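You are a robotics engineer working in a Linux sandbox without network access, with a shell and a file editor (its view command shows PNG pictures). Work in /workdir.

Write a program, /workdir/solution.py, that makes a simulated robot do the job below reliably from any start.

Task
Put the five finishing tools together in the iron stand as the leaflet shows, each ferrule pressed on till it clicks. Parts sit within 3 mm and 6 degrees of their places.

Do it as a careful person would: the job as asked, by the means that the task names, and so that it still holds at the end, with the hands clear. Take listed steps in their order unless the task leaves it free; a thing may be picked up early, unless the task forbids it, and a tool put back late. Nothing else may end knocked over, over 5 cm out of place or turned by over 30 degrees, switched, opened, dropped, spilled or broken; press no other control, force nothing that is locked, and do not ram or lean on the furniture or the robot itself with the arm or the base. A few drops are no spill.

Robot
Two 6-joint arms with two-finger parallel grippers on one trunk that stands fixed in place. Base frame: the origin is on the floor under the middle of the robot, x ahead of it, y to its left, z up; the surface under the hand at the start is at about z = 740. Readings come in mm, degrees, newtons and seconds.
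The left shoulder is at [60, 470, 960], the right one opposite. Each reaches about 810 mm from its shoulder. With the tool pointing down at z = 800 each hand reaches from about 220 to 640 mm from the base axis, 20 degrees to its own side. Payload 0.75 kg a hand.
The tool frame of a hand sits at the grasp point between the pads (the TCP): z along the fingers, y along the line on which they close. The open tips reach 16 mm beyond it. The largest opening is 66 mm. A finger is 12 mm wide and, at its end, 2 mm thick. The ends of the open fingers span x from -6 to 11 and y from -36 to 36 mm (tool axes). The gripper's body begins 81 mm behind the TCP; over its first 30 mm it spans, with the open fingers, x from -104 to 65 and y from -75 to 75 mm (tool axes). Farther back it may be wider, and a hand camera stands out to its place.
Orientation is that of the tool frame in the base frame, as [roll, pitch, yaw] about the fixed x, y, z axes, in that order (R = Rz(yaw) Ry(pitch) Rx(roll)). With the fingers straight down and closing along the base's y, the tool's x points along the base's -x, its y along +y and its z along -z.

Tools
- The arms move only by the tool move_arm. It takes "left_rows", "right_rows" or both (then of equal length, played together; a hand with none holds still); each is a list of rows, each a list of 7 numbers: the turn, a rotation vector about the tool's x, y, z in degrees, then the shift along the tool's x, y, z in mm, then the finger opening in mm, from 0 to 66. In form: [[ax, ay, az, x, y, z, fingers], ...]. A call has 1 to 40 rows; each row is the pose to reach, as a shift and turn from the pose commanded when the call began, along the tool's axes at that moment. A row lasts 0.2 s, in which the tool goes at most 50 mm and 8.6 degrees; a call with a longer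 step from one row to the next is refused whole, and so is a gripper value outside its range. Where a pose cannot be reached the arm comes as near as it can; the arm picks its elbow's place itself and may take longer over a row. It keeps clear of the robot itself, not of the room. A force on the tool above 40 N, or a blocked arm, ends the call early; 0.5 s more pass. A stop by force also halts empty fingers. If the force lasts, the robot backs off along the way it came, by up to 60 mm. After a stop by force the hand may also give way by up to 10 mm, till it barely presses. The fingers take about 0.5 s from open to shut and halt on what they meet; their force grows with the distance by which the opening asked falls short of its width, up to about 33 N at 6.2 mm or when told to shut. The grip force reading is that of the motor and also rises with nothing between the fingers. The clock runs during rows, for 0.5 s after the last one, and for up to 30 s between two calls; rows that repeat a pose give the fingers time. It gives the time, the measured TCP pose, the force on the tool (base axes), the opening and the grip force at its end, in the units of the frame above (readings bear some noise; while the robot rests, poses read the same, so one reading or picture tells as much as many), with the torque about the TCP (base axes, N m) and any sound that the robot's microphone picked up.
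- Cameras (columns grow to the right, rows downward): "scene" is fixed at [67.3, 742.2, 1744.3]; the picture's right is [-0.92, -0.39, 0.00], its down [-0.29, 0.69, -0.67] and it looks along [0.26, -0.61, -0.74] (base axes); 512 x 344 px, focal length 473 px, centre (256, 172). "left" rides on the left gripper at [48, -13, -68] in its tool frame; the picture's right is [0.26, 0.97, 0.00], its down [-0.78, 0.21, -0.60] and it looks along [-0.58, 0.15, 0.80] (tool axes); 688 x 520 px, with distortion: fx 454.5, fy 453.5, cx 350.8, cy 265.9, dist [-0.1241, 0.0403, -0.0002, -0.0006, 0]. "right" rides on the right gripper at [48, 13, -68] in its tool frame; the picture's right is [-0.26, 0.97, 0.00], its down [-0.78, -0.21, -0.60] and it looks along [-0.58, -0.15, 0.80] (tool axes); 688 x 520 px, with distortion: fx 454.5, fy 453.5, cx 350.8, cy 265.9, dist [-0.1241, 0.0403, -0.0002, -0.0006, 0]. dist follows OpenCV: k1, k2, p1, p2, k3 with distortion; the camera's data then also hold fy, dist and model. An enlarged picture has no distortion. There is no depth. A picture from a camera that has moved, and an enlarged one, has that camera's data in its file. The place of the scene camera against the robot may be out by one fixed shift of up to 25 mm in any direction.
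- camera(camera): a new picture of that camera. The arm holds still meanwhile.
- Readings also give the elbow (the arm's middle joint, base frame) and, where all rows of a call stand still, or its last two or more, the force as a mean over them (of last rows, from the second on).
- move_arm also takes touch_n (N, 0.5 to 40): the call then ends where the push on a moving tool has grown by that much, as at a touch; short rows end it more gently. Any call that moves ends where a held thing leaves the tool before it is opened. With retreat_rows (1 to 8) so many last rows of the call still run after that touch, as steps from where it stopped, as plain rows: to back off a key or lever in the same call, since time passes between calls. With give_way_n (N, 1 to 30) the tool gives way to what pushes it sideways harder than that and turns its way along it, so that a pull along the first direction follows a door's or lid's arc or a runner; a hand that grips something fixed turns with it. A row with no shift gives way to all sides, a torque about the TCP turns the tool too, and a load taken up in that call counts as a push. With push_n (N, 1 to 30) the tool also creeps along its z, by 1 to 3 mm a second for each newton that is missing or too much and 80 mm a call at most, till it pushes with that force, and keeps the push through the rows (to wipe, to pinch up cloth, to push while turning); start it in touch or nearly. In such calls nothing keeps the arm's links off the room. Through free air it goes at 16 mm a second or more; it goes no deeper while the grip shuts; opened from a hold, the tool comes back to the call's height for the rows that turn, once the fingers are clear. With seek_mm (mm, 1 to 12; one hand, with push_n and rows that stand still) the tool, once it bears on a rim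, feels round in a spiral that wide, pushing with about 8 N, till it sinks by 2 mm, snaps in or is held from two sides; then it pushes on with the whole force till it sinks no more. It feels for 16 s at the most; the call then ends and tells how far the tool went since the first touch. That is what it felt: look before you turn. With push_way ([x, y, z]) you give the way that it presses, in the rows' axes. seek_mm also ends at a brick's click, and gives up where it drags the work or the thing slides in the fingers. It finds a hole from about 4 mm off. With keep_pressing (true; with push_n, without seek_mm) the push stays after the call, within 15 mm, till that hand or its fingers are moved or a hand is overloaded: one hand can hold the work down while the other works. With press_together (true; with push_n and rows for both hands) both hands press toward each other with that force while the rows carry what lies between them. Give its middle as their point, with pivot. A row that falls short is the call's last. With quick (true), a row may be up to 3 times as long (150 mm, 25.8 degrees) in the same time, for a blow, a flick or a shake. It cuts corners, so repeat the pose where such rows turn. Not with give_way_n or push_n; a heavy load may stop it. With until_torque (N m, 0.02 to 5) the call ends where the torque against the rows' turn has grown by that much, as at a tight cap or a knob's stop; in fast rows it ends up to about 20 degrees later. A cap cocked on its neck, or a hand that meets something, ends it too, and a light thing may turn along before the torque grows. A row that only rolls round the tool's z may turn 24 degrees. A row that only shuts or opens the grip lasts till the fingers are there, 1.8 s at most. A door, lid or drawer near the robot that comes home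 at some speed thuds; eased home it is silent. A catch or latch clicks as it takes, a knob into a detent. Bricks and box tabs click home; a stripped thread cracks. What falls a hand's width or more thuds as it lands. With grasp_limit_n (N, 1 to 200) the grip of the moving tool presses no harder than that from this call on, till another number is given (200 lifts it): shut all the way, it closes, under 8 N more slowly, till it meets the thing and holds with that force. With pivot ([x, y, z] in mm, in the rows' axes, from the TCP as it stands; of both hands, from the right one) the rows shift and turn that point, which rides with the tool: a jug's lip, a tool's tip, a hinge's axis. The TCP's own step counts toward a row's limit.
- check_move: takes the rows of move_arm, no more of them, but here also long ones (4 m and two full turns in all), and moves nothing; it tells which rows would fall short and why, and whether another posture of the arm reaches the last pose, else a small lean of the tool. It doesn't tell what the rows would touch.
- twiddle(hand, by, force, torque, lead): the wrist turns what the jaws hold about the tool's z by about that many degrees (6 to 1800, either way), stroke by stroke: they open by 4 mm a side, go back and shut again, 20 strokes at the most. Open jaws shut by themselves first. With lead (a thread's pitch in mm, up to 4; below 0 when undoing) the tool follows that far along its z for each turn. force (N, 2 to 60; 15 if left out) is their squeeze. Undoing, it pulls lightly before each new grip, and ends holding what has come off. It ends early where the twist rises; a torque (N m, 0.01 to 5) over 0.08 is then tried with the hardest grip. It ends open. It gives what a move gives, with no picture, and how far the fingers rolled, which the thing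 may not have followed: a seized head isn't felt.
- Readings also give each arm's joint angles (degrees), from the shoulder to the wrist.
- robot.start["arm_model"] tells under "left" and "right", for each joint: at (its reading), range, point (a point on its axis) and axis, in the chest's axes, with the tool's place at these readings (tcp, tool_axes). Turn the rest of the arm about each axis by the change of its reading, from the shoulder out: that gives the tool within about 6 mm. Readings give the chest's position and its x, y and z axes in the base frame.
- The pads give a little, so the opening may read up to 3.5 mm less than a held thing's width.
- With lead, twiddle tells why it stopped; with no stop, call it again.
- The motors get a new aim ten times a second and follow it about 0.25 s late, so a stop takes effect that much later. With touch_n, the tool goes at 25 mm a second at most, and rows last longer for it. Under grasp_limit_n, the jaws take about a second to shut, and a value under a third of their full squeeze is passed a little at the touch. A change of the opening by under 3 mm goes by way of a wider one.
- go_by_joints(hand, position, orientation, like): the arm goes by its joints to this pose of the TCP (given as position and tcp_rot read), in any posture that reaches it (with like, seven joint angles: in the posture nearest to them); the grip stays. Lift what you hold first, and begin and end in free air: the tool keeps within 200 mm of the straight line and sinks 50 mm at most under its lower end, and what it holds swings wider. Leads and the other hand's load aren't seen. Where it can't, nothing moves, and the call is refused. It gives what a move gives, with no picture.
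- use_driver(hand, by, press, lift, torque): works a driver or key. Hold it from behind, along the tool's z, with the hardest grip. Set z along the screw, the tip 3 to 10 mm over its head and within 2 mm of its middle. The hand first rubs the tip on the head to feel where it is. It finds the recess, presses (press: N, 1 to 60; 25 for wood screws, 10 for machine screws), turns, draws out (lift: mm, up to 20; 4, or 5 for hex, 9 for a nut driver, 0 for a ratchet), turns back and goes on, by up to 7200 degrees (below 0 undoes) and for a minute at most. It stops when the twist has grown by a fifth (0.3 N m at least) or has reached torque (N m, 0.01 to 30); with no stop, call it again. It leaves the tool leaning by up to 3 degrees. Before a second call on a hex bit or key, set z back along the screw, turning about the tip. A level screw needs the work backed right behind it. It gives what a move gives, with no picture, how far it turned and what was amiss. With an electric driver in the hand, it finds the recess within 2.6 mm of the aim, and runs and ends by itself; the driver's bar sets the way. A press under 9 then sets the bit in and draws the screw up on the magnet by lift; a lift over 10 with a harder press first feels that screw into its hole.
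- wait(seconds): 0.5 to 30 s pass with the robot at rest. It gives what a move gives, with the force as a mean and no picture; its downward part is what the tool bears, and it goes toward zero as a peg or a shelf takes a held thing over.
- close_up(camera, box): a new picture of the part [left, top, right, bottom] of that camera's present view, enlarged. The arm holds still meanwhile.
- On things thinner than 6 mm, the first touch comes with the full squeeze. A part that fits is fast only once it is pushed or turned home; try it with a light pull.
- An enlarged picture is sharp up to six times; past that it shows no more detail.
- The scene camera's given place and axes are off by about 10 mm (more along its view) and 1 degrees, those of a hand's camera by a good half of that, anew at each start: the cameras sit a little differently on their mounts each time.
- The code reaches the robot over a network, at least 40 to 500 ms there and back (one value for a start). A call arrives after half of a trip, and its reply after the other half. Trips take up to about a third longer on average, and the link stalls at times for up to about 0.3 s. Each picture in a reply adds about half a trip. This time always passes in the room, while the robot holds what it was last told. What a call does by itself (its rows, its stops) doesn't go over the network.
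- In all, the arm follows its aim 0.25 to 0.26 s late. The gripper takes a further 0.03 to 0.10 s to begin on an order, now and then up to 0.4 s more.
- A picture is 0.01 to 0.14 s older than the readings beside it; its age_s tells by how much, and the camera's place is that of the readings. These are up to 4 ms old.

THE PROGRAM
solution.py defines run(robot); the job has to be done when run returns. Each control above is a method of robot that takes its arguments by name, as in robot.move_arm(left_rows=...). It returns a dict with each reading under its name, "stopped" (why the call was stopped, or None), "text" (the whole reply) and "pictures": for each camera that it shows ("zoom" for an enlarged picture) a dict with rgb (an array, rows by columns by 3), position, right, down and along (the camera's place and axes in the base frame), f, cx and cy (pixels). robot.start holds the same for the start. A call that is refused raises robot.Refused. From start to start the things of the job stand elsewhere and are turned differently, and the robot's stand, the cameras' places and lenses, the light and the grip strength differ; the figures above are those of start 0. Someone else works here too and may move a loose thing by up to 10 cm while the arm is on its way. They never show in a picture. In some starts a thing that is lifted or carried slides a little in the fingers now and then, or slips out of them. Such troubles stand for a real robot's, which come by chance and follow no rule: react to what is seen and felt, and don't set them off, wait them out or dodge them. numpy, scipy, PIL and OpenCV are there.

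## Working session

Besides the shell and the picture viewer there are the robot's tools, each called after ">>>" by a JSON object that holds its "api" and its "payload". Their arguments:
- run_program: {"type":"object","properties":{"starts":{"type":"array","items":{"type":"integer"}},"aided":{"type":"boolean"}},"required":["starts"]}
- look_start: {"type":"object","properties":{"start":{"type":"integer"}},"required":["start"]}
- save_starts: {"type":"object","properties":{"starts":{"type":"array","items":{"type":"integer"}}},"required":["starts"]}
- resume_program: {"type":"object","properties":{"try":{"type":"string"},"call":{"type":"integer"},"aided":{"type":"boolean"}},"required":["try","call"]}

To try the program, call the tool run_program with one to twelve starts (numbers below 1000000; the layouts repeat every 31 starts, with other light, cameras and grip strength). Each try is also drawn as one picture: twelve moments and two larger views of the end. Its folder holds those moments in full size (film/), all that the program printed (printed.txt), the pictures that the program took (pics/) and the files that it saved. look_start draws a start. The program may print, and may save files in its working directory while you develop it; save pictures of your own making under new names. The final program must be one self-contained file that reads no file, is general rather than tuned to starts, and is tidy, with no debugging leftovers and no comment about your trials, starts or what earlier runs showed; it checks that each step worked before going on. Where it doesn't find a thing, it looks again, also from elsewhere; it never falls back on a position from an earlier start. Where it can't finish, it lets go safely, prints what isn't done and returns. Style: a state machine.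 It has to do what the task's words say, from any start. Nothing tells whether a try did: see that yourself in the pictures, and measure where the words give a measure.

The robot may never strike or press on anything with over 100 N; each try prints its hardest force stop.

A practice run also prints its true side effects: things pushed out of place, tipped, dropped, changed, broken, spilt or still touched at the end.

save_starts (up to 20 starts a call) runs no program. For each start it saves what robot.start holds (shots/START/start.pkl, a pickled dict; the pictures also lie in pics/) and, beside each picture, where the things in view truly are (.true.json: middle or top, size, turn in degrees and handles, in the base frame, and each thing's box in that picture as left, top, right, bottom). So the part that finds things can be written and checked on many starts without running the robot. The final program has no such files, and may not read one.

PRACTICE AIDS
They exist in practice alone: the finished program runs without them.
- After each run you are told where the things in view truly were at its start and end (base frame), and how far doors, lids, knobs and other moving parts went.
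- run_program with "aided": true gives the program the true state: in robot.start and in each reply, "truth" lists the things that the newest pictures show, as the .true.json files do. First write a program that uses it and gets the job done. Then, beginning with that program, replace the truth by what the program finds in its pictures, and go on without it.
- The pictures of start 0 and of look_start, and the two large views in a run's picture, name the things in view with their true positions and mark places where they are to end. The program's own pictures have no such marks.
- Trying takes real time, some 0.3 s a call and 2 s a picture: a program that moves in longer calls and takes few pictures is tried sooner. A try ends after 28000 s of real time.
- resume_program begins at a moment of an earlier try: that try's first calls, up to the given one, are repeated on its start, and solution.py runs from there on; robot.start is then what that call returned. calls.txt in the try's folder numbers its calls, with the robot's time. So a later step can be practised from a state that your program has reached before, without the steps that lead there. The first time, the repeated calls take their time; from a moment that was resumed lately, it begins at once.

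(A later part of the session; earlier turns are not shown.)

```bash
cd /workdir; tail -16 src/j_skill.py; sed -n 1,132p src/i_plan.py
```

```text
    def push_home(self, place):
        """Pushes the held part down till it sits, and a ferrule till it has clicked."""
        hand, part = self.hand, self.hand.load
        tolerances = tolerance(0.6, 0.8, 1.2, 0.8 if part.kind.fold else 8)
        left = lambda: (part.pose - place())[2, 3]
        extra, clicks = 0.0, hand.clicks
        for _ in range(16):
            went = self.press(place() @ inv(part.local), np.clip(left() + 2.5, 2.5, 5) + extra, tolerances)
            part.clicked |= hand.clicks > clicks
            extra += 2 * (went < 0.7)
            sits = part.clicked if part.kind is FERRULE else left() < 2 and went < 0.7
            if sits or extra > 8 or left() < -3:
                break
        self.verify(hand.nudge(np.zeros(6), False))
        part.clicked |= hand.clicks > clicks
# ---------------------------------------------------------------------------------------------------------------------
# Planning: free room, postures, grasps and paths
# ---------------------------------------------------------------------------------------------------------------------

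PARKED = np.array([0, -15, 105, 0, 90, 0]) * DEG
WITHDRAWN = np.array([-55, -15, 105, 0, 90, 0]) * DEG       # the left arm, where it leaves the work in plain view
BACK_OFF = 55.0
RELAY_COST, HOPELESS = 8.0, 85.0
NO_FIT = np.full((2, 12, 2, len(HEADINGS)), np.inf)


def cell_of(spots):
    cells = np.clip((spots - MAP_CORNER + 0.5).astype(int), 0, np.array(MAP_SIZE) - 1)
    return cells[..., 0] * MAP_SIZE[1] + cells[..., 1]


class Obstacles:
    """The table, the leaning leaflets behind it and everything on it, as upright prisms."""

    def __init__(self, things, chart):
        self.wall = chart.wall
        heights = np.zeros(MAP_SIZE, np.uint8)
        pieces = [apply(thing.pose, piece) for thing in things for piece in thing.kind.shape.pieces]
        for piece in sorted(pieces, key=lambda piece: piece[:, 2].max()):
            outline = cv2.convexHull(np.round((piece[:, :2] - MAP_CORNER)[:, ::-1] * 8).astype(np.int32))
            top = LEVELS[np.searchsorted(LEVELS[:-1], piece[:, 2].max() - TABLE - 0.7)]
            cv2.fillConvexPoly(heights, outline, int(top), cv2.LINE_8, 3)
        heights = np.maximum(heights, chart.clutter)
        self.levels = np.intersect1d(LEVELS, np.flatnonzero(np.bincount(heights.ravel()))).astype(np.float32)
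        self.gaps = np.zeros((heights.size, len(self.levels)), np.float16)
        for k, top in enumerate(self.levels):
            self.gaps[:, k] = signed_distance(heights >= top).ravel()

    def distance(self, points):
        height = points[..., 2] - TABLE
        result = 0.97 * self.wall.ravel()[cell_of(points[..., :2] - height[..., None] * [0.24, 0])].astype(float)
        low = height < self.levels.max(initial=-100) + 80
        if low.any():
            aside = self.gaps[cell_of(points[low][:, :2])].astype(np.float32)
            above = height[low][:, None].astype(np.float32) - self.levels
            outside = np.sqrt((np.maximum(aside, 0) ** 2 + np.maximum(above, 0) ** 2).min(1))
            result[low] = np.minimum(result[low], outside + np.maximum(aside, above).min(1, initial=0))
        return result

    def room(self, tools, balls):
        """How much room is left round balls (x, y, z, radius) that ride with the tool, at each tool pose."""
        return (self.distance(apply(tools, balls[:, :3])) - balls[:, 3]).min(-1)


def headroom(tools, balls):
    """The same for the table."""
    return (tools[..., 2, :3] @ balls[:, :3].T + tools[..., 2, 3:] - balls[:, 3]).min(-1) - TABLE


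def load_balls(kind, local):
    """Balls that enclose a part held at a pose in the tool's frame."""
    corners = np.concatenate([step for piece in kind.shape.pieces
                              for step in np.linspace(piece, np.roll(piece, 1, 0), 7)])
    points = corners[np.unique(np.round(corners / 4), axis=0, return_index=True)[1]]
    middle = np.linspace(corners[:, 2].min(), corners[:, 2].max(), 9)[1:-1]
    radius = kind.width / 2
    return np.r_[np.c_[apply(local, points), np.zeros(len(points))],
                 np.c_[apply(local, middle[:, None] * UP), np.full(len(middle), radius)]]


def strain(q):
    """The cost of postures near a joint's limit, near full stretch or near a straight wrist."""
    inside = np.minimum(q - LOWEST, HIGHEST - q) / DEG
    cost = (np.maximum(0, 1 - inside / [15, 7, 30, 25, 25, 15]) ** 2).sum(-1) * 3 + 0.15 * abs(q[..., 3])
    return np.where((inside > 2).all(-1), cost, np.inf)


def backed(tools, distance):
    return tools @ pose(None, (0, 0, -distance))


def reach_cost(hand, obstacles, tools, opening, least):
    """The cost of bringing the fingers to each tool pose: posture and room, there and on the way in."""
    low = headroom(tools, gripper_balls(max(opening - 7, 0)))
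    cost = np.where(low > -1.3, strain(hand.joints(tools)) + 2 * np.exp(-np.maximum(low, -2) / 1.2), np.inf)
    able = np.isfinite(cost)
    others = [strain(hand.joints(T)) for T in (backed(tools[able], BACK_OFF), shifted(tools[able], 35 * UP))]
    cost[able] += 0.2 * sum(others)
    room = np.full(cost.shape, np.inf)
    balls = gripper_balls(opening)
    for distance in (0, 10, 22, 37, BACK_OFF):
        able = np.isfinite(cost) & (room > least)
        room[able] = np.minimum(room[able], obstacles.room(backed(tools[able], distance), balls) + 0.01 * distance)
    tightness = 6 * np.exp(-np.maximum(room, 0.5) / 1.5) + 12 * np.maximum(0.5 - room, 0)
    return np.where(room > least, cost + tightness, np.inf)


def gripping_cost(hand, obstacles, tools, width, least):
    """The same for gripping, with fingers that do not point upward; closing out of level costs extra."""
    able = (tools[..., 2, 2] < 0.15) & (abs(tools[..., 2, 1]) < 0.72)
    cost = np.full(able.shape, np.inf)
    cost[able] = reach_cost(hand, obstacles, tools[able], width + 6, least) + 10 * tools[able][:, 2, 1] ** 2
    return cost


def alike(kind, T):
    """The poses that look like T, turned about the part's axis."""
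    return T @ spin(2, HEADINGS[::len(HEADINGS) // kind.fold if kind.fold else 1])


def blindness(hand, kind, grasps):
    """The cost of a poor view of a held part's lower end. That of a handle is hidden when seen along its axis;
    the other parts need a finer aim, which suffers when it is seen across the axis."""
    cameras = grasps @ hand.mount
    across = 1 - unit(apply(grasps, PINCH) - cameras[..., :3, 3])[..., 2] ** 2
    pixels = hand.lens.project(inv(cameras)[..., :3, 3])
    unseen = np.clip(1 - np.minimum(pixels, hand.lens.size - pixels).min(-1) / 55, 0, 1)
    return 12 * unseen + (1.5 * np.exp(-across / 0.03) if kind is HANDLE else 2.5 * across)


def fitting_costs(hand, obstacles, kind, goal):
    """The cost of fitting a part with each of its listed grasps, at the best of the turns that look alike."""
    cost = gripping_cost(hand, obstacles, goal @ kind.grasps, kind.width, 0.5) + blindness(hand, kind, kind.grasps)
    step = len(HEADINGS) // kind.fold if kind.fold else 1
    return np.min([np.roll(cost, k, -1) for k in range(0, len(HEADINGS), step)], axis=0) + kind.fouling


def aversion(part, tools):
    """The cost of tool poses that are turned much like those at which a part could not be taken."""
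    return sum(4 * np.exp(6 * (np.trace(inv(failed) @ tools, axis1=1, axis2=2) - 4)) for failed in part.failed_grips)


def restable(kind, grasps):
    """Whether a part that is held so can be set down without the gripper meeting the table."""
    rests = np.concatenate([alike(kind, rest)[::1 if kind.fold else 4] for rest in kind.rests[:-1]])
    return headroom(rests[:, None] @ grasps, gripper_balls(kind.width - 1)).max(0) > -1.3
```

```bash
cd /workdir; cat src/f_belief.py; cat src/e_models.py
```

```text
# ---------------------------------------------------------------------------------------------------------------------
# The belief: where hands, cameras and things truly are, kept in one Kalman filter
# ---------------------------------------------------------------------------------------------------------------------

def spread(shift, turn):
    """The covariance of a nudge, from its standard deviations in mm and in degrees."""
    return np.diag(np.r_[np.broadcast_to(shift, 3), np.broadcast_to(turn, 3) * DEG] ** 2)


def transport(lever):
    """Turns a nudge about one point into the same nudge about the point that lies so far off."""
    A = np.eye(6)
    A[:3, 3:] = np.cross(lever, np.eye(3))
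    return A


def in_axes(R):
    return np.kron(np.eye(2), R)


class Belief:
    def __init__(self):
        self.P = np.zeros((0, 0))
        self.members = []

    def add(self, member, covariance):
        member.block = slice(len(self.P), len(self.P) + len(covariance))
        self.P = np.pad(self.P, (0, len(covariance)))
        self.P[member.block, member.block] = covariance
        self.members.append(member)

    def remove(self, member):
        self.P = np.delete(np.delete(self.P, member.block, 0), member.block, 1)
        self.members.remove(member)
        start = 0
        for other in self.members:
            other.block = slice(start, start + other.block.stop - other.block.start)
            start = other.block.stop

    def loosen(self, member, covariance):
        self.P[member.block, member.block] += covariance

    def reset(self, member, covariance):
        self.P[member.block] = self.P[:, member.block] = 0
        self.loosen(member, covariance)

    def rows(self, member, J):
        H = np.zeros((len(J), len(self.P)))
        H[:, member.block] = J if member in self.members else 0
        return H

    def update(self, observe, information):
        """An iterated Kalman step. observe() gives what is still unexplained, and its Jacobian."""
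        done = np.zeros(len(self.P))
        for _ in range(3):
            rest, H = observe()
            gain = self.P @ H.T @ np.linalg.solve(information @ H @ self.P @ H.T + np.eye(len(H)), information)
            step = gain @ (rest + H @ done) - done
            done += step
            for member in self.members:
                member.correct(step[member.block])
        self.P -= gain @ H @ self.P
        self.P = (self.P + self.P.T) / 2


class Hand(Arm):
    """An arm with the errors of its readings: joint offsets, local drift, flex, its base and its camera's mount."""

    DRIFT = np.array([0.03, 0.04, 0.05, 0.08, 0.08, 0.08]) * DEG
    DOUBT = np.r_[np.array([1, 1, 1, 3, 3, 3.5]) * DEG, DRIFT, [0.25] * 6, 5, 5, 1.5, 0.6 * DEG, 0.6 * DEG, 0,
                  [6] * 3, [0.6 * DEG] * 3]

    def __init__(self, robot, side, belief):
        super().__init__(robot, side)
        self.belief = belief
        self.offsets, self.drift, self.flex = np.zeros((3, 6))
        self.origin = self.base
        self.lens = Picture(robot.start["pictures"][side])
        self.mount = inv(links(self.base, self.q)[-1]) @ self.lens.given
        self.seen_at = self.q
        self.table_tint = None      # as its camera shows it
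        self.finger_views = 0
        self.load = None
        belief.add(self, np.diag(self.DOUBT ** 2))

    @property
    def slipped(self):
        return bool(self.load) and self.width < 1.8

    def correct(self, step):
        self.offsets, self.drift = self.offsets + step[:6], self.drift + step[6:12]
        self.flex = self.flex + step[12:18]
        self.origin, self.mount = nudged(self.origin, step[18:24]), nudged(self.mount, step[24:])

    def frames(self, q):
        return links(self.origin, q + self.offsets + self.drift + self.flex * sag(q))

    def tool(self, q=None):
        return self.frames(self.q if q is None else q)[-1]

    def joints(self, T):
        """The readings at which the tool truly has a pose."""
        q = joints_for(self.origin, T) - self.offsets - self.drift
        return q - self.flex * sag(q)

    def tool_rows(self, point):
        """How the errors nudge the tool about a point."""
        J = self.motion(point)
        return self.belief.rows(self, np.c_[J, J, J * sag(self.q), transport(point - self.origin[:3, 3]), J * 0])

    def motion(self, point):
        """How each joint nudges the tool about a point."""
        frames = self.frames(self.q)
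        return transport(point - frames[-1][:3, 3]) @ jacobian(frames)

    def camera(self):
        return self.tool() @ self.mount

    def camera_rows(self, point):
        J = transport(point - self.camera()[:3, 3]) @ in_axes(self.tool()[:3, :3])
        return self.tool_rows(point) + self.belief.rows(self, np.c_[np.zeros((6, 24)), J])

    def note_view(self):
        """The drift holds only near the posture in which it was seen."""
        keep = 0.98 * np.exp(-norm(self.q - self.seen_at) / (25 * DEG))
        self.seen_at, self.drift = self.q, self.drift * keep
        rows = slice(self.block.start + 6, self.block.start + 12)
        self.belief.P[rows] *= keep
        self.belief.P[:, rows] *= keep
        fresh = self.DOUBT ** 2 * 0.006 ** 2 * (1 - keep)
        fresh[6:12] = self.DRIFT ** 2 * (1 - keep ** 2)
        self.belief.loosen(self, np.diag(fresh))


class Thing:
    """Something on the table, in the stand or, with a holder, in a hand. Its pose is then in the tool's frame."""

    def __init__(self, kind, T, colour=None):
        self.kind, self.local, self.colour = kind, T, colour
        self.hits = self.misses = 0         # how often pictures showed it, and how often they have not since
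        self.likeness = {}                  # the evidence for each motif of a head, or each colour of a handle
        self.close_looks = self.relays = self.troubles = 0
        self.failed_grips = []              # the tool poses at which it could not be taken where it is now
        self.clicked = False
        self.holder = None
        self.fitted = False
        self.block = slice(0, 0)            # its place in the belief

    @property
    def name(self):
        return f"{self.colour or ''} {self.kind.name}".strip()

    @property
    def certain(self):
        return self.hits > 1 and (self.close_looks > 0 or self.kind.name not in HEADS)

    @property
    def lead(self):
        """By how much more a head looks like its kind than like any other."""
        return max(self.likeness[self.kind] - sorted(self.likeness.values())[-2], 0)

    @property
    def loose(self):
        return not (self.holder or self.fitted or self.kind is STAND)

    @property
    def pose(self):
        return self.holder.tool() @ self.local if self.holder else self.local

    @property
    def middle(self):
        return apply(self.pose, self.kind.shape.middle)

    @property
    def freedom(self):
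        """The covariance of how it may give by about a mm."""
        if self.holder:
            lever = transport(self.local[:3, 3] - PINCH)
            return lever @ spread((1, 0.3, 1), (1.5, 3.5, 1.5)) @ lever.T
        if self.fitted:
            return spread((0.3, 0.3, 0.25), (0.15, 0.15, 3))
        if self.kind is STAND:
            return spread((1, 1, 0.005), (0.002, 0.002, 0.5))
        if abs(self.local[2, 2]) > 0.97:
            return spread((1, 1, 0.01), (0.02, 0.02, 4))
        if self.kind.name not in HEADS:
            return spread((1, 1, 0.03), (0.1, 0.1, 2.5))
        return spread((1, 1, 0.3), (1.5, 1.5, 2.5))

    def swung(self, angle):
        """Its like, turned about the line on which the fingers that hold it close."""
        return Thing(self.kind, self.holder.tool() @ spin(1, angle, PINCH) @ pose(None, -PINCH) @ self.local)

    def correct(self, step):
        axis = self.local[:3, 2]
        idle = axis * (axis @ step[3:]) * (self.kind.fold == 0)       # a round thing's spin cannot be seen
        self.local = nudged(self.local, step - np.r_[0, 0, 0, idle])

    def rows(self, belief):
        """How the errors nudge it."""
        if not self.holder:
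            return belief.rows(self, np.eye(6))
        return self.holder.tool_rows(self.pose[:3, 3]) + belief.rows(self, in_axes(self.holder.tool()[:3, :3]))
# ---------------------------------------------------------------------------------------------------------------------
# The things. A part's frame has z along its axis, from its lower end as it sits in the stand.
# ---------------------------------------------------------------------------------------------------------------------

TOOLS = [("red", "star"), ("yellow", "ring"), ("green", "bar"), ("blue", "cross"), ("white", "triangle")]
SOCKETS = [-100.0, -50.0, 0.0, 50.0, 100.0]     # along the stand's x, from the label, which is on its -y side
LABEL = np.array([(x, -24, z) for x in range(-115, -80, 4) for z in (12, 14, 19, 24, 26)], float)
STAND_HEIGHT, SOCKET_DEPTH = 34.0, 24.0
HANDLE_LENGTH, TENON_LENGTH, TANG_LENGTH = 90.0, 13.4, 20.0
PINCH = np.array([3.8, 0.0, 12.5])              # where the finger tips bear on a part (tool frame)
HEADINGS = np.arange(60) * 6 * DEG


def polygon(radius, count, first=90):
    return circle(radius, count) @ rz(first * DEG)[:2, :2].T


def stand_shape():
    rings = [level(rectangle(250, 48), 2.8), level(rectangle(250, 48), 33.2), level(rectangle(248.4, 46.4), 34)]
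    shape = Shape().loft(rings, creases=(1,))
    for x in SOCKETS:
        shape.rim(12.4, 32.8, centre=(x, 0))
    return shape.solid(rings[0], level(rectangle(250, 48), 32.5))


def handle_shape():
    shoulder = HANDLE_LENGTH - TENON_LENGTH
    body = [(10.9, 0), (11.8, 0.8), (11.8, 52), (11.3, 60), (10.25, 67), (9.9, 71), (9.9, shoulder)]
    tenon = [(7.5, shoulder), (7.5, HANDLE_LENGTH)]
    shape = Shape().turned(body + tenon, creases=(7,)).rim(3.37, HANDLE_LENGTH)
    return shape.turned_solid(body).turned_solid(tenon)


def ferrule_shape():
    shape = Shape().turned([(9.84, 0), (9.84, 13.5)], creases=(0, 1))
    shape.rim(7.73, 13.5, wall=1).rim(7.73, 0, facing=-1, wall=1)
    for k in range(12):
        shape.solid(*[level(circle(r, 12)[[k - 1, k]], z) for r in (8.0, 9.9) for z in (0, 13.5)])
    return shape


def head_shape(motif, plate, bore=None):
    tang = [(1.1, 0.25), (2.1, 0.85), (2.7, 1.8), (2.95, 2.95), (2.95, TANG_LENGTH)]
    shank = [(6.5, TANG_LENGTH), (6.5, 38.1)]
    root = polygon(6.5, len(plate), heading(plate[0] + plate[1]) / DEG - 180 / len(plate))
    flare = [level(root, 38.1), level(plate, 45), level(plate, 48)]
    face = [level(motif, 48), level(motif, 51.1)]
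    shape = Shape().turned(tang + shank, creases=(4, 5, 6)).loft(flare, creases=(2,)).loft(face, creases=(0, 1))
    if bore:
        shape.rim(bore, 51.1)
    shape.turned_solid(tang).turned_solid(shank).solid(*flare)
    for ends in zip(motif, np.roll(motif, 1, 0)) if len(motif) in (10, 12) else [motif]:
        shape.solid(*[level(np.r_[ends, [[0, 0]]], z) for z in (48, 51.1)])
    return shape


def blunted(outline, cut):
    ends = [outline + cut * unit(np.roll(outline, way, 0) - outline) for way in (1, -1)]
    return np.stack(ends, 1).reshape(-1, 2)


def star_outline(outer, inner):
    return np.stack([polygon(outer, 5), polygon(inner, 5, 126)], 1).reshape(-1, 2)


def cross_outline(length, width):
    arm = np.array([[length, -width], [length, width], [width, width]])
    return np.concatenate([arm @ rz(k * np.pi / 2)[:2, :2].T for k in range(4)])


def finger_rings(side):
    sections = [(-19.4, 18.76, 5.0, 24.5, -35), (-1.08, 8.77, -0.11, 1.74, 15.82)]
    return [level(np.array([[x1, y0], [x1, y1], [x0, y1], [x0, y0]])[::side] * [1, side], z)
            for x0, x1, y0, y1, z in sections]


@lru_cache(64)
def finger_shape(opening):
    """Both fingers, as far as the hand's camera sees them."""
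    shape = Shape()
    for side in (1, -1):
        rings = [ring + [0, side * opening / 2, 0] for ring in finger_rings(side)]
        root = level(rectangle(54, 25) + [2, side * (opening / 2 + 18.5)], -44)
        shape.loft(rings).solid(*rings).solid(rings[0], root, root - 14 * UP)
    shape.edges = shape.edges[shape.edges[:, [2, 5]].min(1) > -22]
    return shape


def finger_points():
    """Points on the +y finger of the shut gripper, each with the room that it needs."""
    base, tip = finger_rings(1)
    points = []
    for z in (15.8, 12, 8, 3, -3, -10, -18, -26, -35, -46, -60):
        a, b, c, d = tip + (base - tip) * (15.82 - max(z, -46)) / 50.82
        ring = np.r_[[a, d], np.linspace(b, c, 3 + int((16 - z) / 24))]
        points.append(np.c_[ring[:, :2], np.full(len(ring), z), np.full(len(ring), 0.05 * (16 - z))])
    return np.concatenate(points)


FINGER = finger_points()
PADS = np.linspace(*[np.linspace(ring[0], ring[3], 3) for ring in finger_rings(1)], 15)[6:].reshape(-1, 3)
SHUT_FINGERS = hull_planes(np.concatenate([ring[1:3] * [1, side, 1] for ring in finger_rings(1) for side in (1, -1)]))
GRIPPER = np.array([(x, y, -89, 16) for x in (-7, 9) for y in range(-65, 66, 13)]
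                   + [(x, y, z, 17) for x, z in ((-100, -122), (-87, -116), (-73, -110)) for y in (-13, 0, 13)]
                   + [(26, 0, -94, 16), (42, 0, -90, 17), (56, 14, -82, 19), (56, -14, -82, 19), (-12, 0, -118, 34),
                      (-48, 0, -115, 23), (-90, 0, -135, 28), (0, 0, -152, 45), (0, 0, -200, 48)], float)


def gripper_balls(opening):
    finger = FINGER + [0, opening / 2, 0, 0]
    return np.r_[finger, finger * [1, -1, 1, 1], GRIPPER]


def resting(shape, R):
    """The pose of a shape that is turned by R and rests on the table, with its middle over the origin."""
    middle = R @ shape.middle
    return pose(R, [-middle[0], -middle[1], TABLE - (shape.corners @ R[2]).min()])


def lying(shape, roll, balance):
    """How a shape comes to rest on its side, given the height of its centre of mass."""
    options = [resting(shape, ry(tilt * DEG) @ rz(roll * DEG)) for tilt in range(70, 91)]
    return min(options, key=lambda T: apply(T, [0, 0, balance])[2])


def tolerance(aside, height, tilt, turn):
    return np.array([aside, aside, height, tilt * DEG, tilt * DEG, turn * DEG])


@dataclass(eq=False)
class Kind:
    name: str
    shape: Shape
    rests: list = ()                # the poses in which it rests on the table, the usual one first
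    fold: int = 1                   # how many turns about its axis look alike; 0 for all


@dataclass(eq=False, kw_only=True)
class Part(Kind):
    grip: float                     # the height at which the fingers take it
    width: float                    # its width there
    grip_tolerance: np.ndarray
    lean_range: np.ndarray          # the angles between the fingers and its axis at which it can be held
    leans: np.ndarray               # those at which it can be fitted
    seat: float                     # the height of its place on its bearer
    depth: float                    # how deep the two engage
    safe_depth: float               # from which depth on it may be let go
    capture: float                  # how far off the middle it still goes in

    def __post_init__(self):
        self.natural_lean = np.arccos(self.rests[0][2, 2])
        self.most_askew = 0.6 if self.natural_lean else 0.35
        self.grasps = self.grasp(*np.meshgrid(self.leans, [0, np.pi], HEADINGS, indexing="ij"))
        self.fouling = np.where(self.fouls(self.grasps, self.width + 0.8), np.inf, 0)

    def grasp(self, lean, roll, around):
        """Tool poses in the part's frame. Rolled by 0 the camera is below the fingers, by pi above them."""
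        tools = spin(2, around) @ spin(1, np.pi - lean) @ spin(2, roll) @ pose(None, -PINCH)
        tools[..., 2, 3] += self.grip - np.clip(self.leans[0] - lean, 0, 0.3) * 17      # steep ones shun a flare
        return tools

    def fouls(self, grasps, opening):
        """Whether the fingers' inner faces would meet the part at an opening."""
        pads = PADS + [0, opening / 2, 0]
        return self.shape.distance(apply(grasps, np.r_[pads, pads * [1, -1, 1]])).min(-1) < 0


def head_kind(name, fold, rolls, *outlines):
    shape = head_shape(*outlines)
    return Part(name, shape, [lying(shape, roll, 34) for roll in rolls] + [resting(shape, ry(np.pi))], fold,
                grip=29, width=13, grip_tolerance=tolerance(1.1, 0.8, 2.2, 3),
                lean_range=np.array([30, 140]) * DEG, leans=np.arange(63, 92, 7) * DEG,
                seat=HANDLE_LENGTH - TANG_LENGTH, depth=TANG_LENGTH, safe_depth=12, capture=1.3)


def round_kind(name, shape, **details):
    return Part(name, shape, [resting(shape, np.eye(3)), resting(shape, ry(np.pi / 2))], 0, **details)


STAND = Kind("stand", stand_shape(), [pose(None, (0, 0, TABLE))])
HANDLE = round_kind("handle", handle_shape(), grip=56, width=23.5, grip_tolerance=tolerance(1.6, 2, 3, 4),
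                    lean_range=np.array([0, 84]) * DEG, leans=np.arange(0, 81, 8) * DEG,
                    seat=STAND_HEIGHT - SOCKET_DEPTH, depth=SOCKET_DEPTH, safe_depth=14, capture=2.4)
FERRULE = round_kind("ferrule", ferrule_shape(), grip=8.5, width=19.7, grip_tolerance=tolerance(1.1, 1, 2.2, 5),
                     lean_range=np.array([0, 74]) * DEG, leans=np.arange(0, 71, 7) * DEG,
                     seat=HANDLE_LENGTH - TENON_LENGTH, depth=TENON_LENGTH, safe_depth=4, capture=0.75)
HEADS = {kind.name: kind for kind in (
    head_kind("star", 5, [90], star_outline(13, 5.55), blunted(polygon(14.4, 5), 0.7)),
    head_kind("ring", 0, [0], circle(11.7), circle(12.5), 7.0),
    head_kind("bar", 2, [90, 0], rectangle(30, 6.2), rectangle(32, 7.4)),
    head_kind("cross", 4, [0, 45], cross_outline(12, 3), np.delete(cross_outline(13, 3.7), [2, 5, 8, 11], 0)),
    head_kind("triangle", 3, [90], polygon(13.5, 3), blunted(polygon(15.2, 3), 0.8)))}
TANGS = {name: replace(kind, grip=10.5, width=5.9) for name, kind in HEADS.items()}     # held so, only to move them
```

```bash
cd /workdir; cat src/g_fit.py; cat dev/t_held.py; cat dev/summ.sh; cat dev/devlog.py
```

```text
# ---------------------------------------------------------------------------------------------------------------------
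# Laying shapes onto pictures
# ---------------------------------------------------------------------------------------------------------------------

class Shot:
    """A picture from a hand's camera, with the things that may show in it and the blocks that may hide them."""

    def __init__(self, hand, data, things, blocks):
        self.hand, self.q, self.things, self.blocks = hand, hand.q, things, blocks
        self.picture = Picture(data)
        self.fingers = Thing(Kind("fingers", finger_shape(round(hand.width, 1))), np.eye(4))
        self.fingers.holder = hand
        self.fields, self.fits = {}, {}
        tint = tints(self.picture.rgb)
        first = hand.table_tint is None
        hand.table_tint = table_tint(tint, TABLE_TINT if first else hand.table_tint, 0.1 if first else 0.035)
        tint -= hand.table_tint.astype(np.float32)
        self.paints = paints(tint)
        self.brass = self.painted("yellow") & brassy(tint)

    def settle(self):
        """Takes the camera and the things from the belief as it now is."""
        self.camera = self.hand.camera()
        self.eye, self.to_camera = self.camera[:3, 3], inv(self.camera)
        self.poses = {thing: thing.pose for thing in [self.fingers, *self.things, *self.blocks]}

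    def shed(self):
        """Frees the memory that only fitting needs."""
        self.picture, self.fields = Picture(self.picture.data), {}
        return self

    def pixels(self, points):
        return self.picture.project(apply(self.to_camera, points))

    def in_view(self, points):
        local = apply(self.to_camera, points)
        return (local[..., 2] > 0.6 * norm(local)) & self.picture.inside(self.picture.project(local))

    def may_show(self, thing):
        middle, radius = apply(self.to_camera @ self.poses[thing], thing.kind.shape.middle), thing.kind.shape.radius
        border = -(radius + 15) * self.picture.focal[0] / max(middle[2] - radius, 1)
        return middle[2] + radius > 0.6 * norm(middle) and self.picture.inside(self.picture.project(middle), border)

    def plainly_shows(self, thing):
        corners = apply(thing.pose, thing.kind.shape.corners)
        return self.in_view(corners).all() and self.hidden(corners, self.screens(thing, thing.pose)).mean() < 0.25

    def painted(self, *names):
        return np.isin(self.paints, [PAINTS.index(name) for name in names])

    def shares(self, pixels):
        """How much of each paint there is at some pixels."""
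        counts = np.bincount(sample(self.paints, pixels, cv2.INTER_NEAREST), minlength=len(PAINTS))
        return dict(zip(PAINTS, counts / max(len(pixels), 1)))

    def on_level(self, pixels, height):
        """Where the rays through pixels meet a level at a height over the table."""
        rays = self.picture.rays(pixels) @ self.camera[:3, :3].T
        return self.eye + rays * (TABLE + height - self.eye[2]) / np.minimum(rays[..., 2:], -0.05)

    def scale(self, point):
        """Pixels to the mm."""
        return self.picture.focal[0] / max(apply(self.to_camera, point)[2], 40)

    def screens(self, thing, T):
        """The others that may hide some of a thing at a pose."""
        def cone(shape, place):
            sight = apply(place, shape.middle) - self.eye
            return unit(sight), np.arcsin(min((shape.radius + 4) / norm(sight), 1)) * 1.1

        axis, angle = cone(thing.kind.shape, T)
        cones = {other: cone(other.kind.shape, place) for other, place in self.poses.items() if other is not thing}
        return [other for other, (way, width) in cones.items() if way @ axis > np.cos(min(angle + width, np.pi))]

    def hidden(self, points, screens):
        hidden = np.zeros(len(points), bool)
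        for other in screens:
            into = inv(self.poses[other])
            grow = 0.7 if other is self.fingers else 0.3
            hidden |= other.kind.shape.hides(apply(into, self.eye), apply(into, points), grow)
        return hidden

    def outline(self, shape, T, screens, level=0):
        """The edge points of a shape that show: in the base frame, in the picture, and their normals there."""
        points, pixels, normals = self.picture.halved(level).outline(shape, self.to_camera @ T, 3)
        points = apply(T, points)
        shown = ~self.hidden(points, screens)
        return points[shown], pixels[shown], normals[shown]

    def silhouette(self, thing, grow=0):
        """A mask of the picture where a thing is."""
        mask = np.zeros(self.picture.rgb.shape[:2], np.uint8)
        for piece in [thing.kind.shape.corners] if thing.kind is FERRULE else thing.kind.shape.pieces:
            corners = apply(self.to_camera @ thing.pose, piece)
            if len(corners) == 8:
                corners = np.concatenate([np.linspace(corners, other, 7) for other in corners]).reshape(-1, 3)
            corners = corners[corners[:, 2] > 0.55 * norm(corners)]
            if len(corners) > 2:
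                hull = cv2.convexHull(np.round(self.picture.project(corners)).astype(np.int32))
                cv2.fillConvexPoly(mask, hull, 1)
                cv2.polylines(mask, [hull], True, 1, 2 * grow + 1)
        return mask.view(bool)

    def field(self, level):
        if level not in self.fields:
            self.fields[level] = cv2.GaussianBlur(edge_field(self.picture.halved(level).tone), (0, 0), 0.9)
        return self.fields[level]

    def motion(self, T, points, normals, level=0):
        """How far nudges of a thing at T move its points along directions in the picture."""
        local = apply(self.to_camera, points)
        picture = self.picture.halved(level)
        gradient = np.c_[normals, -(normals * local[:, :2]).sum(1) / local[:, 2]] * picture.focal[0] / local[:, 2:]
        gradient *= 1 + 2 * picture.dist[0] * (local[:, :2] ** 2).sum(1, keepdims=True) / local[:, 2:] ** 2 * 0.7
        gradient = gradient @ self.camera[:3, :3].T
        return np.c_[gradient, np.cross(points - T[:3, 3], gradient)]

    def roughly(self, shape, T):
        """How well a shape lies on the picture's edges, at the best of some shifts by a few mm."""
        level = int(np.clip(np.log2(self.scale(T[:3, 3]) / 0.65), 0, 3))
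        _, pixels, normals = self.picture.halved(level).outline(shape, self.to_camera @ T, 2.5, exact=False)
        shifts = np.array(list(itertools.product(range(-4, 5), repeat=2)))
        field = sample(self.field(level), pixels + shifts[:, None])
        return (field * doubled(normals)).sum((1, 2)).max() / (len(pixels) + 8)

    def misfit(self, shape, T, instead=None):
        """The share of a shape's area in which the picture shows brass beyond it or no brass in it."""
        thing = Thing(Kind("trial", shape), T)
        own = self.silhouette(thing)
        near = cv2.dilate(own.view(np.uint8), np.ones((int(7 * self.scale(T[:3, 3])),) * 2)).view(bool)
        for other in set(self.screens(thing, T)) - {instead}:
            near &= ~self.silhouette(other, 1)
        wrong = np.where(own, self.painted("table"), self.painted("yellow")) & near
        return cv2.erode(wrong.view(np.uint8), np.ones((2, 2))).sum() / max((own & near).sum(), 1)

    def search(self, kind, T, doubt, screens, count):
        """The few likeliest poses near T, by trying all shifts of a few bent outlines; and the picture level used."""
        shape = kind.shape
        points, pixels, normals = self.outline(shape, T, screens)
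        if len(points) < 10:
            return [], 0
        moves = np.stack([self.motion(T, points, normals * 0 + way) for way in np.eye(2)], 1)
        shift = moves.mean(0)
        blur = shift @ doubt @ shift.T
        root = np.linalg.cholesky(doubt)
        _, sizes, modes = np.linalg.svd(np.einsum("px,pxn->pn", normals, moves - shift) @ root, full_matrices=False)
        sizes /= np.sqrt(len(points))
        wide = np.sqrt(np.linalg.eigvalsh(blur)[-1])
        coarsest = np.log2(self.scale(points.mean(0)) * min(shape.radius, 22) / 14)
        level = int(np.clip(min(np.log2(max(wide / 4, sizes[0])), coarsest), 0, 3))
        if max(wide, sizes[0]) < 1.2 * 2 ** level:
            return [T], level

        reach = int(min(3 * wide / 2 ** level, 90)) + 2
        field = np.pad(self.field(level), ((reach, reach), (reach, reach), (0, 0)))
        offsets = np.stack(np.meshgrid(*[np.arange(-reach, reach + 1)] * 2), -1) * 2 ** level
        penalty = 0.008 * (offsets @ np.linalg.inv(blur + np.eye(2)) * offsets).sum(-1)
        some = slice(None, None, len(points) // 90 + 1)
        local, ways = apply(inv(T), points[some]), doubled(normals[some])
        steps = [min(int(size / 2 ** level / 1.1), most) for size, most in zip(sizes, (6, 2, 1))]
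        picture, found = self.picture.halved(level), []
        for amounts in itertools.product(*[np.arange(-k, k + 1) * 2.6 / (k + 0.5) for k in steps]):
            if norm(amounts) < 2.7:
                bend = root @ (np.array(amounts) @ modes[:3])
                bent = nudged(T, bend - doubt @ shift.T @ np.linalg.solve(blur, shift @ bend))
                spots = picture.project(apply(self.to_camera @ bent, local))
                score = -penalty - 0.008 * norm(amounts) ** 2
                for (x, y), way in zip(np.clip(np.round(spots), 0, picture.size - 1).astype(int), ways / len(ways)):
                    score += field[y:y + 2 * reach + 1, x:x + 2 * reach + 1] @ way
                offset = offsets.reshape(-1, 2)[score.argmax()]
                sight = spots.mean(0) + [[0, 0], offset / 2 ** level]
                swing = pose(turn_onto(*picture.rays(sight)))
                found.append((score.max(), self.camera @ swing @ self.to_camera @ bent))
        return [place for _, place in sorted(found, key=lambda option: -option[0])[:count]], level

    def fit(self, thing, doubt, count=1, pinned=False, instead=None):
        """The best fit of a thing within a doubt about its pose, or None where too little of it would show.
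        Pinned, its place in the picture is about right even though the camera's is in doubt."""
        kind, T = thing.kind, thing.pose
        screens = lambda place: [other for other in self.screens(thing, place) if other is not instead]
        sight = unit(thing.middle - self.eye)
        across = np.c_[np.linalg.svd(sight[None])[2][1:], np.zeros((2, 3))] @ transport(thing.middle - T[:3, 3])
        if pinned:
            doubt = np.linalg.inv(np.linalg.inv(doubt) + across.T @ across / 3.5 ** 2)
        starts, level = self.search(kind, T, doubt, screens(T), count)
        fits = [Fit(self, kind, T, doubt, start, screens(start), level) for start in starts]
        return max((fit for fit in fits if fit.count), key=lambda fit: fit.agreement, default=None)


class Fit:
    """A shape laid onto a picture's edges: its pose, how well the edges agree with it and what they tell."""

    def __init__(self, shot, kind, expected, doubt, T, screens, coarse):
        self.kind, self.expected, self.count, self.agreement = kind, expected, 0, 0.0
        scale = shot.scale(apply(T, kind.shape.middle))
        prior = np.linalg.inv(doubt)
        finer = [(level, blur) for level in range(coarse, -1, -1) for blur in (1.3, 0.9)]
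        for level, blur in [(coarse, 2.6), (coarse, 1.8), *finer]:
            blur += 0.05 * scale / 2 ** level
            points, pixels, normals = shot.outline(kind.shape, T, screens, level)
            if len(points) < 8:
                return
            offsets, strengths = shot.picture.halved(level).edge_candidates(pixels, normals, int(2.5 * blur) + 2)
            best = (np.log(strengths + 1e-3) - offsets ** 2 / (4 * blur ** 2)).argmax(1)
            rest, strength = offsets[np.arange(len(best)), best], strengths[np.arange(len(best)), best]
            weights = np.clip((strength - 1.3) / 3, 0, 1) / (1 + (rest / blur) ** 2 / 2) ** 2
            J = np.c_[shot.motion(T, points, normals, level), np.ones(len(points))]     # last: all edges seem fatter
            if kind.fold == 0:
                J[:, 3:6] -= np.outer(J[:, 3:6] @ T[:3, 2], T[:3, 2])
            weighted = J.T * weights * min(1, 60 / len(points)) / (0.5 * blur) ** 2
            H, g = weighted @ J, weighted @ rest
            share = H[:6, 6] / (H[6, 6] + 1 / 0.35 ** 2)
            H, g = H[:6, :6] - np.outer(share, H[6, :6]), g[:6] - share * g[6]
            step = np.linalg.solve(H + prior, g + prior @ gap(T, expected))
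            T = nudged(T, step)
        self.pose, self.count, self.agreement = T, len(points), weights.mean()
        self.shown = len(points) / len(shot.outline(kind.shape, T, [])[0].tolist() or [0])
        self.whole = self.shown * shot.in_view(apply(T, kind.shape.corners)).mean()
        self.shares = shot.shares(pixels - normals * max(1.2 * scale, 2))
        self.seen = shot.to_camera @ T
        self.beyond = np.linalg.solve(H + 1e-3 * prior, g - H @ step)       # what the edges alone would add
        floor = spread(0.02 + 3e-4 * norm(T[:3, 3] - shot.eye), 0.05)
        self.information = np.linalg.solve(np.eye(6) + H @ floor, H)

    @property
    def telling(self):
        """Whether enough of the shape would show to judge by."""
        return self.count >= 25 and self.shown >= 0.2

    @property
    def good(self):
        return self.telling and self.agreement > (0.5 if self.shown > 0.4 else 0.6)

    def observer(self, hand, thing):
        def observe():
            T = thing.pose
            return gap(T, hand.camera() @ self.seen) + self.beyond, relative_rows(hand, thing)
        return observe

    def surprise(self, hand, thing, slack=0.0):
        """The squared distance of the fit from the belief, in standard deviations."""
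        rest, H = self.observer(hand, thing)()
        doubt = H @ hand.belief.P @ H.T + slack
        return rest @ np.linalg.solve(np.eye(6) + self.information @ doubt, self.information @ rest)


def relative_rows(hand, thing):
    """How the errors nudge a thing as seen from a hand's camera."""
    return thing.rows(hand.belief) - hand.camera_rows(thing.pose[:3, 3])


def relative_doubt(hand, thing):
    H = relative_rows(hand, thing)
    return H @ hand.belief.P @ H.T


def slack_of(thing):
    """A thing's freedom in the base's axes."""
    A = in_axes(thing.holder.tool()[:3, :3]) if thing.holder else np.eye(6)
    return A @ thing.freedom @ A.T
import sys,time,re
sys.path.insert(0,'/workdir/dev')
from snap import *
ims=[];names=[]
for a in sys.argv[1:]:
    run,n=a.split(':'); w,h,d=load(run,n); th=h.load; before=th.local.copy(); t=time.time()
    sh=w.digest(h,d); f=sh.fits.get(th); g=gap(before,th.local)
    print(a,th.name,f and f'{f.agreement:.2f} shown {f.shown:.2f}',th.misses,g/[1,1,1,DEG,DEG,DEG],f'{time.time()-t:.1f}s')
    ims.append(draw(sh,[th])); names.append(a)
mont(ims,4,440,names)
#!/bin/bash
# usage: summ.sh RUNNUMBER [pattern]
cd /workdir
for d in runs/$1_start*; do echo "== ${d#runs/} $(grep -h 'END ' $d/log.txt | grep -v MEND | cut -c1-70) | dips $(grep -c ' dip ' $d/log.txt) relay $(grep -c RELAY $d/log.txt) search $(grep -c SEARCH $d/log.txt) tang $(grep -c 'PICK.* w6 ' $d/log.txt)"; grep -h "${2:-MISHAP\|CRASH\|CAPPED\|SHOVE\|MEND\|STOPPED\|REFUSED\|DOUBT}" $d/log.txt | sed 's/ t[0-9]* c[0-9]*\]/]/' | cut -c1-${3:-90} | head -${4:-12}; done
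# ---- development logger ----
import pickle as _pk, time as _tm, traceback as _tb, os as _os, resource as _rs
cv2.setNumThreads(1)
np.set_printoptions(precision=1,suppress=True,linewidth=200,floatmode='fixed')
_LOG=[None]; _N=[0,0,0.0]; _U=np.array([1,1,1,DEG,DEG,DEG]); _T0=[0]; _F=[None]; _CAP=float(open("/workdir/tmp/CAP").read())*60; _CALLS=3200
class _Out(BaseException): pass
def _log(*a):
    if _LOG[0] is None: _LOG[0]=open('log.txt','w')
    print(f'[{_N[0]} t{_N[2]:.0f} c{_tm.process_time():.0f}]',*a,file=_LOG[0],flush=True)
class _P(_pk.Pickler):
    def persistent_id(s,o):
        if isinstance(o,Kind) and o.name!='fingers': return ('kind',o.name)
        if isinstance(o,type) and o.__module__==__name__: return ('class',o.__name__)
        if isinstance(o,Chart): return ('chart',0)
        if isinstance(o,Picture): return ('lens',0)
        if isinstance(o,_Spy): return ('robot',0)
class _Spy:
    def __init__(s,r): s.r=r; s.start=r.start; s.Refused=r.Refused; _T0[0]=_now()
    def __getattr__(s,n):
        def f(**k):
            _N[0]+=1
            if _N[0]>_CALLS or _now()-_T0[0]>_CAP or _os.path.exists('/workdir/tmp/STOP'): raise _Out()
            try: r=getattr(s.r,n)(**k)
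            except s.Refused as e: _log('REFUSED',n,str(e)[:200]); raise
            _N[2]=r.get('time',_N[2]); _F[0]=r
            if r.get('stopped'): _log('STOPPED',str(r['stopped'])[:150])
            if 'heard' in r['text']: _log('HEARD',r['text'][r['text'].index('heard'):].split('\n')[0][:80])
            return r
        return f
def _wrap(cls,name,before=None,after=None):
    old=getattr(cls,name)
    def new(s,*a,**k):
        if before: before(s,*a,**k)
        try: r=old(s,*a,**k)
        except Mishap as e:
            if not hasattr(e,'told'): e.told=1; _log('MISHAP',name,e)
            raise
        if after: after(s,r,*a,**k)
        return r
    new.__name__=name; setattr(cls,name,new)
def _snap(w,hand,data):
    _N[1]+=1; _os.makedirs('snap',exist_ok=True); w._before={t:t.pose for t in w.things}
    d={k:v for k,v in data.items() if k!='rgb'}; d['png']=cv2.imencode('.png',np.ascontiguousarray(data['rgb']))[1]
    with open(f'snap/{_N[1]}.pkl','wb') as f: _P(f).dump((w,hand,d))
    if getattr(w,'_chart',None)!=id(w.chart):
        w._chart=id(w.chart); np.savez_compressed('chart.npz',clutter=w.chart.clutter,wall=w.chart.wall.astype(np.float16))
def _short(t): return (t.colour or t.kind.name)[:4]+('*' if t.holder else '^' if t.fitted else '')
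def _dig(w,sh,hand,data):
    _log(f' pic{_N[1]}','wide' if sh.picture.dist.any() else 'zoom',hand.side[0],' '.join(f'{_short(t)}:'+(f'{f.agreement:.2f}/{norm((t.pose-w._before[t])[:3,3]):.1f}' if f else 'x%d'%t.misses) for t,f in sh.fits.items() if f or t.misses or t.holder))
    del w._before
_wrap(World,'digest',_snap,_dig)
_wrap(World,'forget',lambda w,t:_log('  forget',t.name,t.middle))
_wrap(Belief,'add',lambda b,t,c:isinstance(t,Thing) and _log('  new',t.name,t.middle,f'tilt {np.arccos(np.clip(t.pose[2,2],-1,1))/DEG:.0f}'))
_wrap(World,'identify',None,lambda w,r,sh,h:_log('  ident',h.name,h.middle,h.close_looks,'|',' '.join(f'{v:.1f}' for v in h.likeness.values())))
def _part(j): return j.part.name+str(j.part.middle) if j.part else ''
for _n in 'begin survey find_stand search choose weigh_up relay fit doubt_stand seat release check mend review recover finish'.split():
    _wrap(Job,_n,lambda j,_n=_n:_log(_n.upper(),j.slot and slot_name(*j.slot) if _n in('fit','mend') else [slot_name(*s) for s in j.missing()] if _n=='search' else f'depth {j.depth():.1f}' if _n in('seat','release') else ''))
def _g(g): return f'lean {np.arccos(-g[2,2])/DEG:.0f}{"f" if g[2,0]>0 else ""} cant {np.arcsin(g[2,1])/DEG:.0f}'
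_wrap(Job,'pick_up',lambda j:_log('PICK',_part(j),j.pick.hand.side,f'cost {j.pick.cost:.1f} w{j.pick.width:.0f}',_g(j.pick.grasp),'slot' if j.slot else 'FETCH'))
_wrap(Job,'shove',lambda j:_log('SHOVE',_part(j),j.pick.hand.side,f'cost {j.pick.cost:.1f}',j.pick.stroke,'->',apply(j.pick.result,j.part.kind.shape.middle)))
_wrap(Job,'choose_turn',None,lambda j,r:_log(f'  turn cost {r:.1f}',_g(inv(j.hand.load.local)),'pinch at',apply(inv(j.hand.load.local),PINCH)))
def _off(j,s):
    o=inv(j.planned_place(*s))@j.fitted[s].pose; f=s[0].fold
    return f'{o[:3,3]} tilt {np.arccos(min(o[2,2],1))/DEG:.1f}'+(f' yaw {wrap(heading(o[:2,0]),2*np.pi/f)/DEG:.1f}' if f else '')
_wrap(Job,'fault',None,lambda j,r,s:_log('  fault',slot_name(*s),r,_off(j,s)))
_wrap(Worker,'steer',lambda j,*a:setattr(j,'_n',_N[0]),lambda j,r,T,p,w,n:n>4 and _log('  steer',f'{excess(w@j.miss(T,p)):.1f}',_N[0]-j._n,j.miss(T,p)/_U))
_wrap(Worker,'press',None,lambda j,r,T,s,t:_log(f'  press {s:.1f} went {r:.1f}',j.miss(T,j.hand.load.local[:3,3])/_U,'F',np.array(_F[0][j.hand.side+'_ft_force'])))
_wrap(Worker,'travel',None,lambda j,r,q,*a:abs(j.hand.q-q).max()>2*DEG and _log('  travel miss',(j.hand.q-q)/DEG,q/DEG))
_wrap(Worker,'grip',None,lambda j,r,*a:_log('  width',j.hand.width))
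_wrap(Worker,'set_down',lambda j,T:_log('  set down',T[:3,3]))
_J=[None]; _NU=[None]
def _nudge(h,r,change,free=True):
    j=_J[0]
    if not free and h.load and j.turn is not None and change[1] and not change[[0,2,3,4,5]].any() and sys._getframe(2).f_code.co_name=='enter':
        _log('  dip' if change[1]>0 else '  lift',(j.part.pose-j.goal())[:3,3]-j.part.kind.depth*UP)
    if _NU[0] is None: _NU[0]=open('nudges.txt','w')
    print(_N[0],h.side[0],int(free),*np.round(np.r_[h._q0,change,h.q-h._q0,h.trim]/DEG,3),file=_NU[0],flush=True)
import sys
_wrap(Arm,'nudge',lambda h,*a:setattr(h,'_q0',h.q),_nudge)
def run(robot):
    try: _J[0]=Job(_Spy(robot)); _J[0].run()
    except _Out: _log('CAPPED')
    except Exception: _log('CRASH',_tb.format_exc())
    _log('END',f'real {(_now()-_T0[0])/60:.0f} min, rss {_rs.getrusage(0).ru_maxrss/1000:.0f} MB')
```

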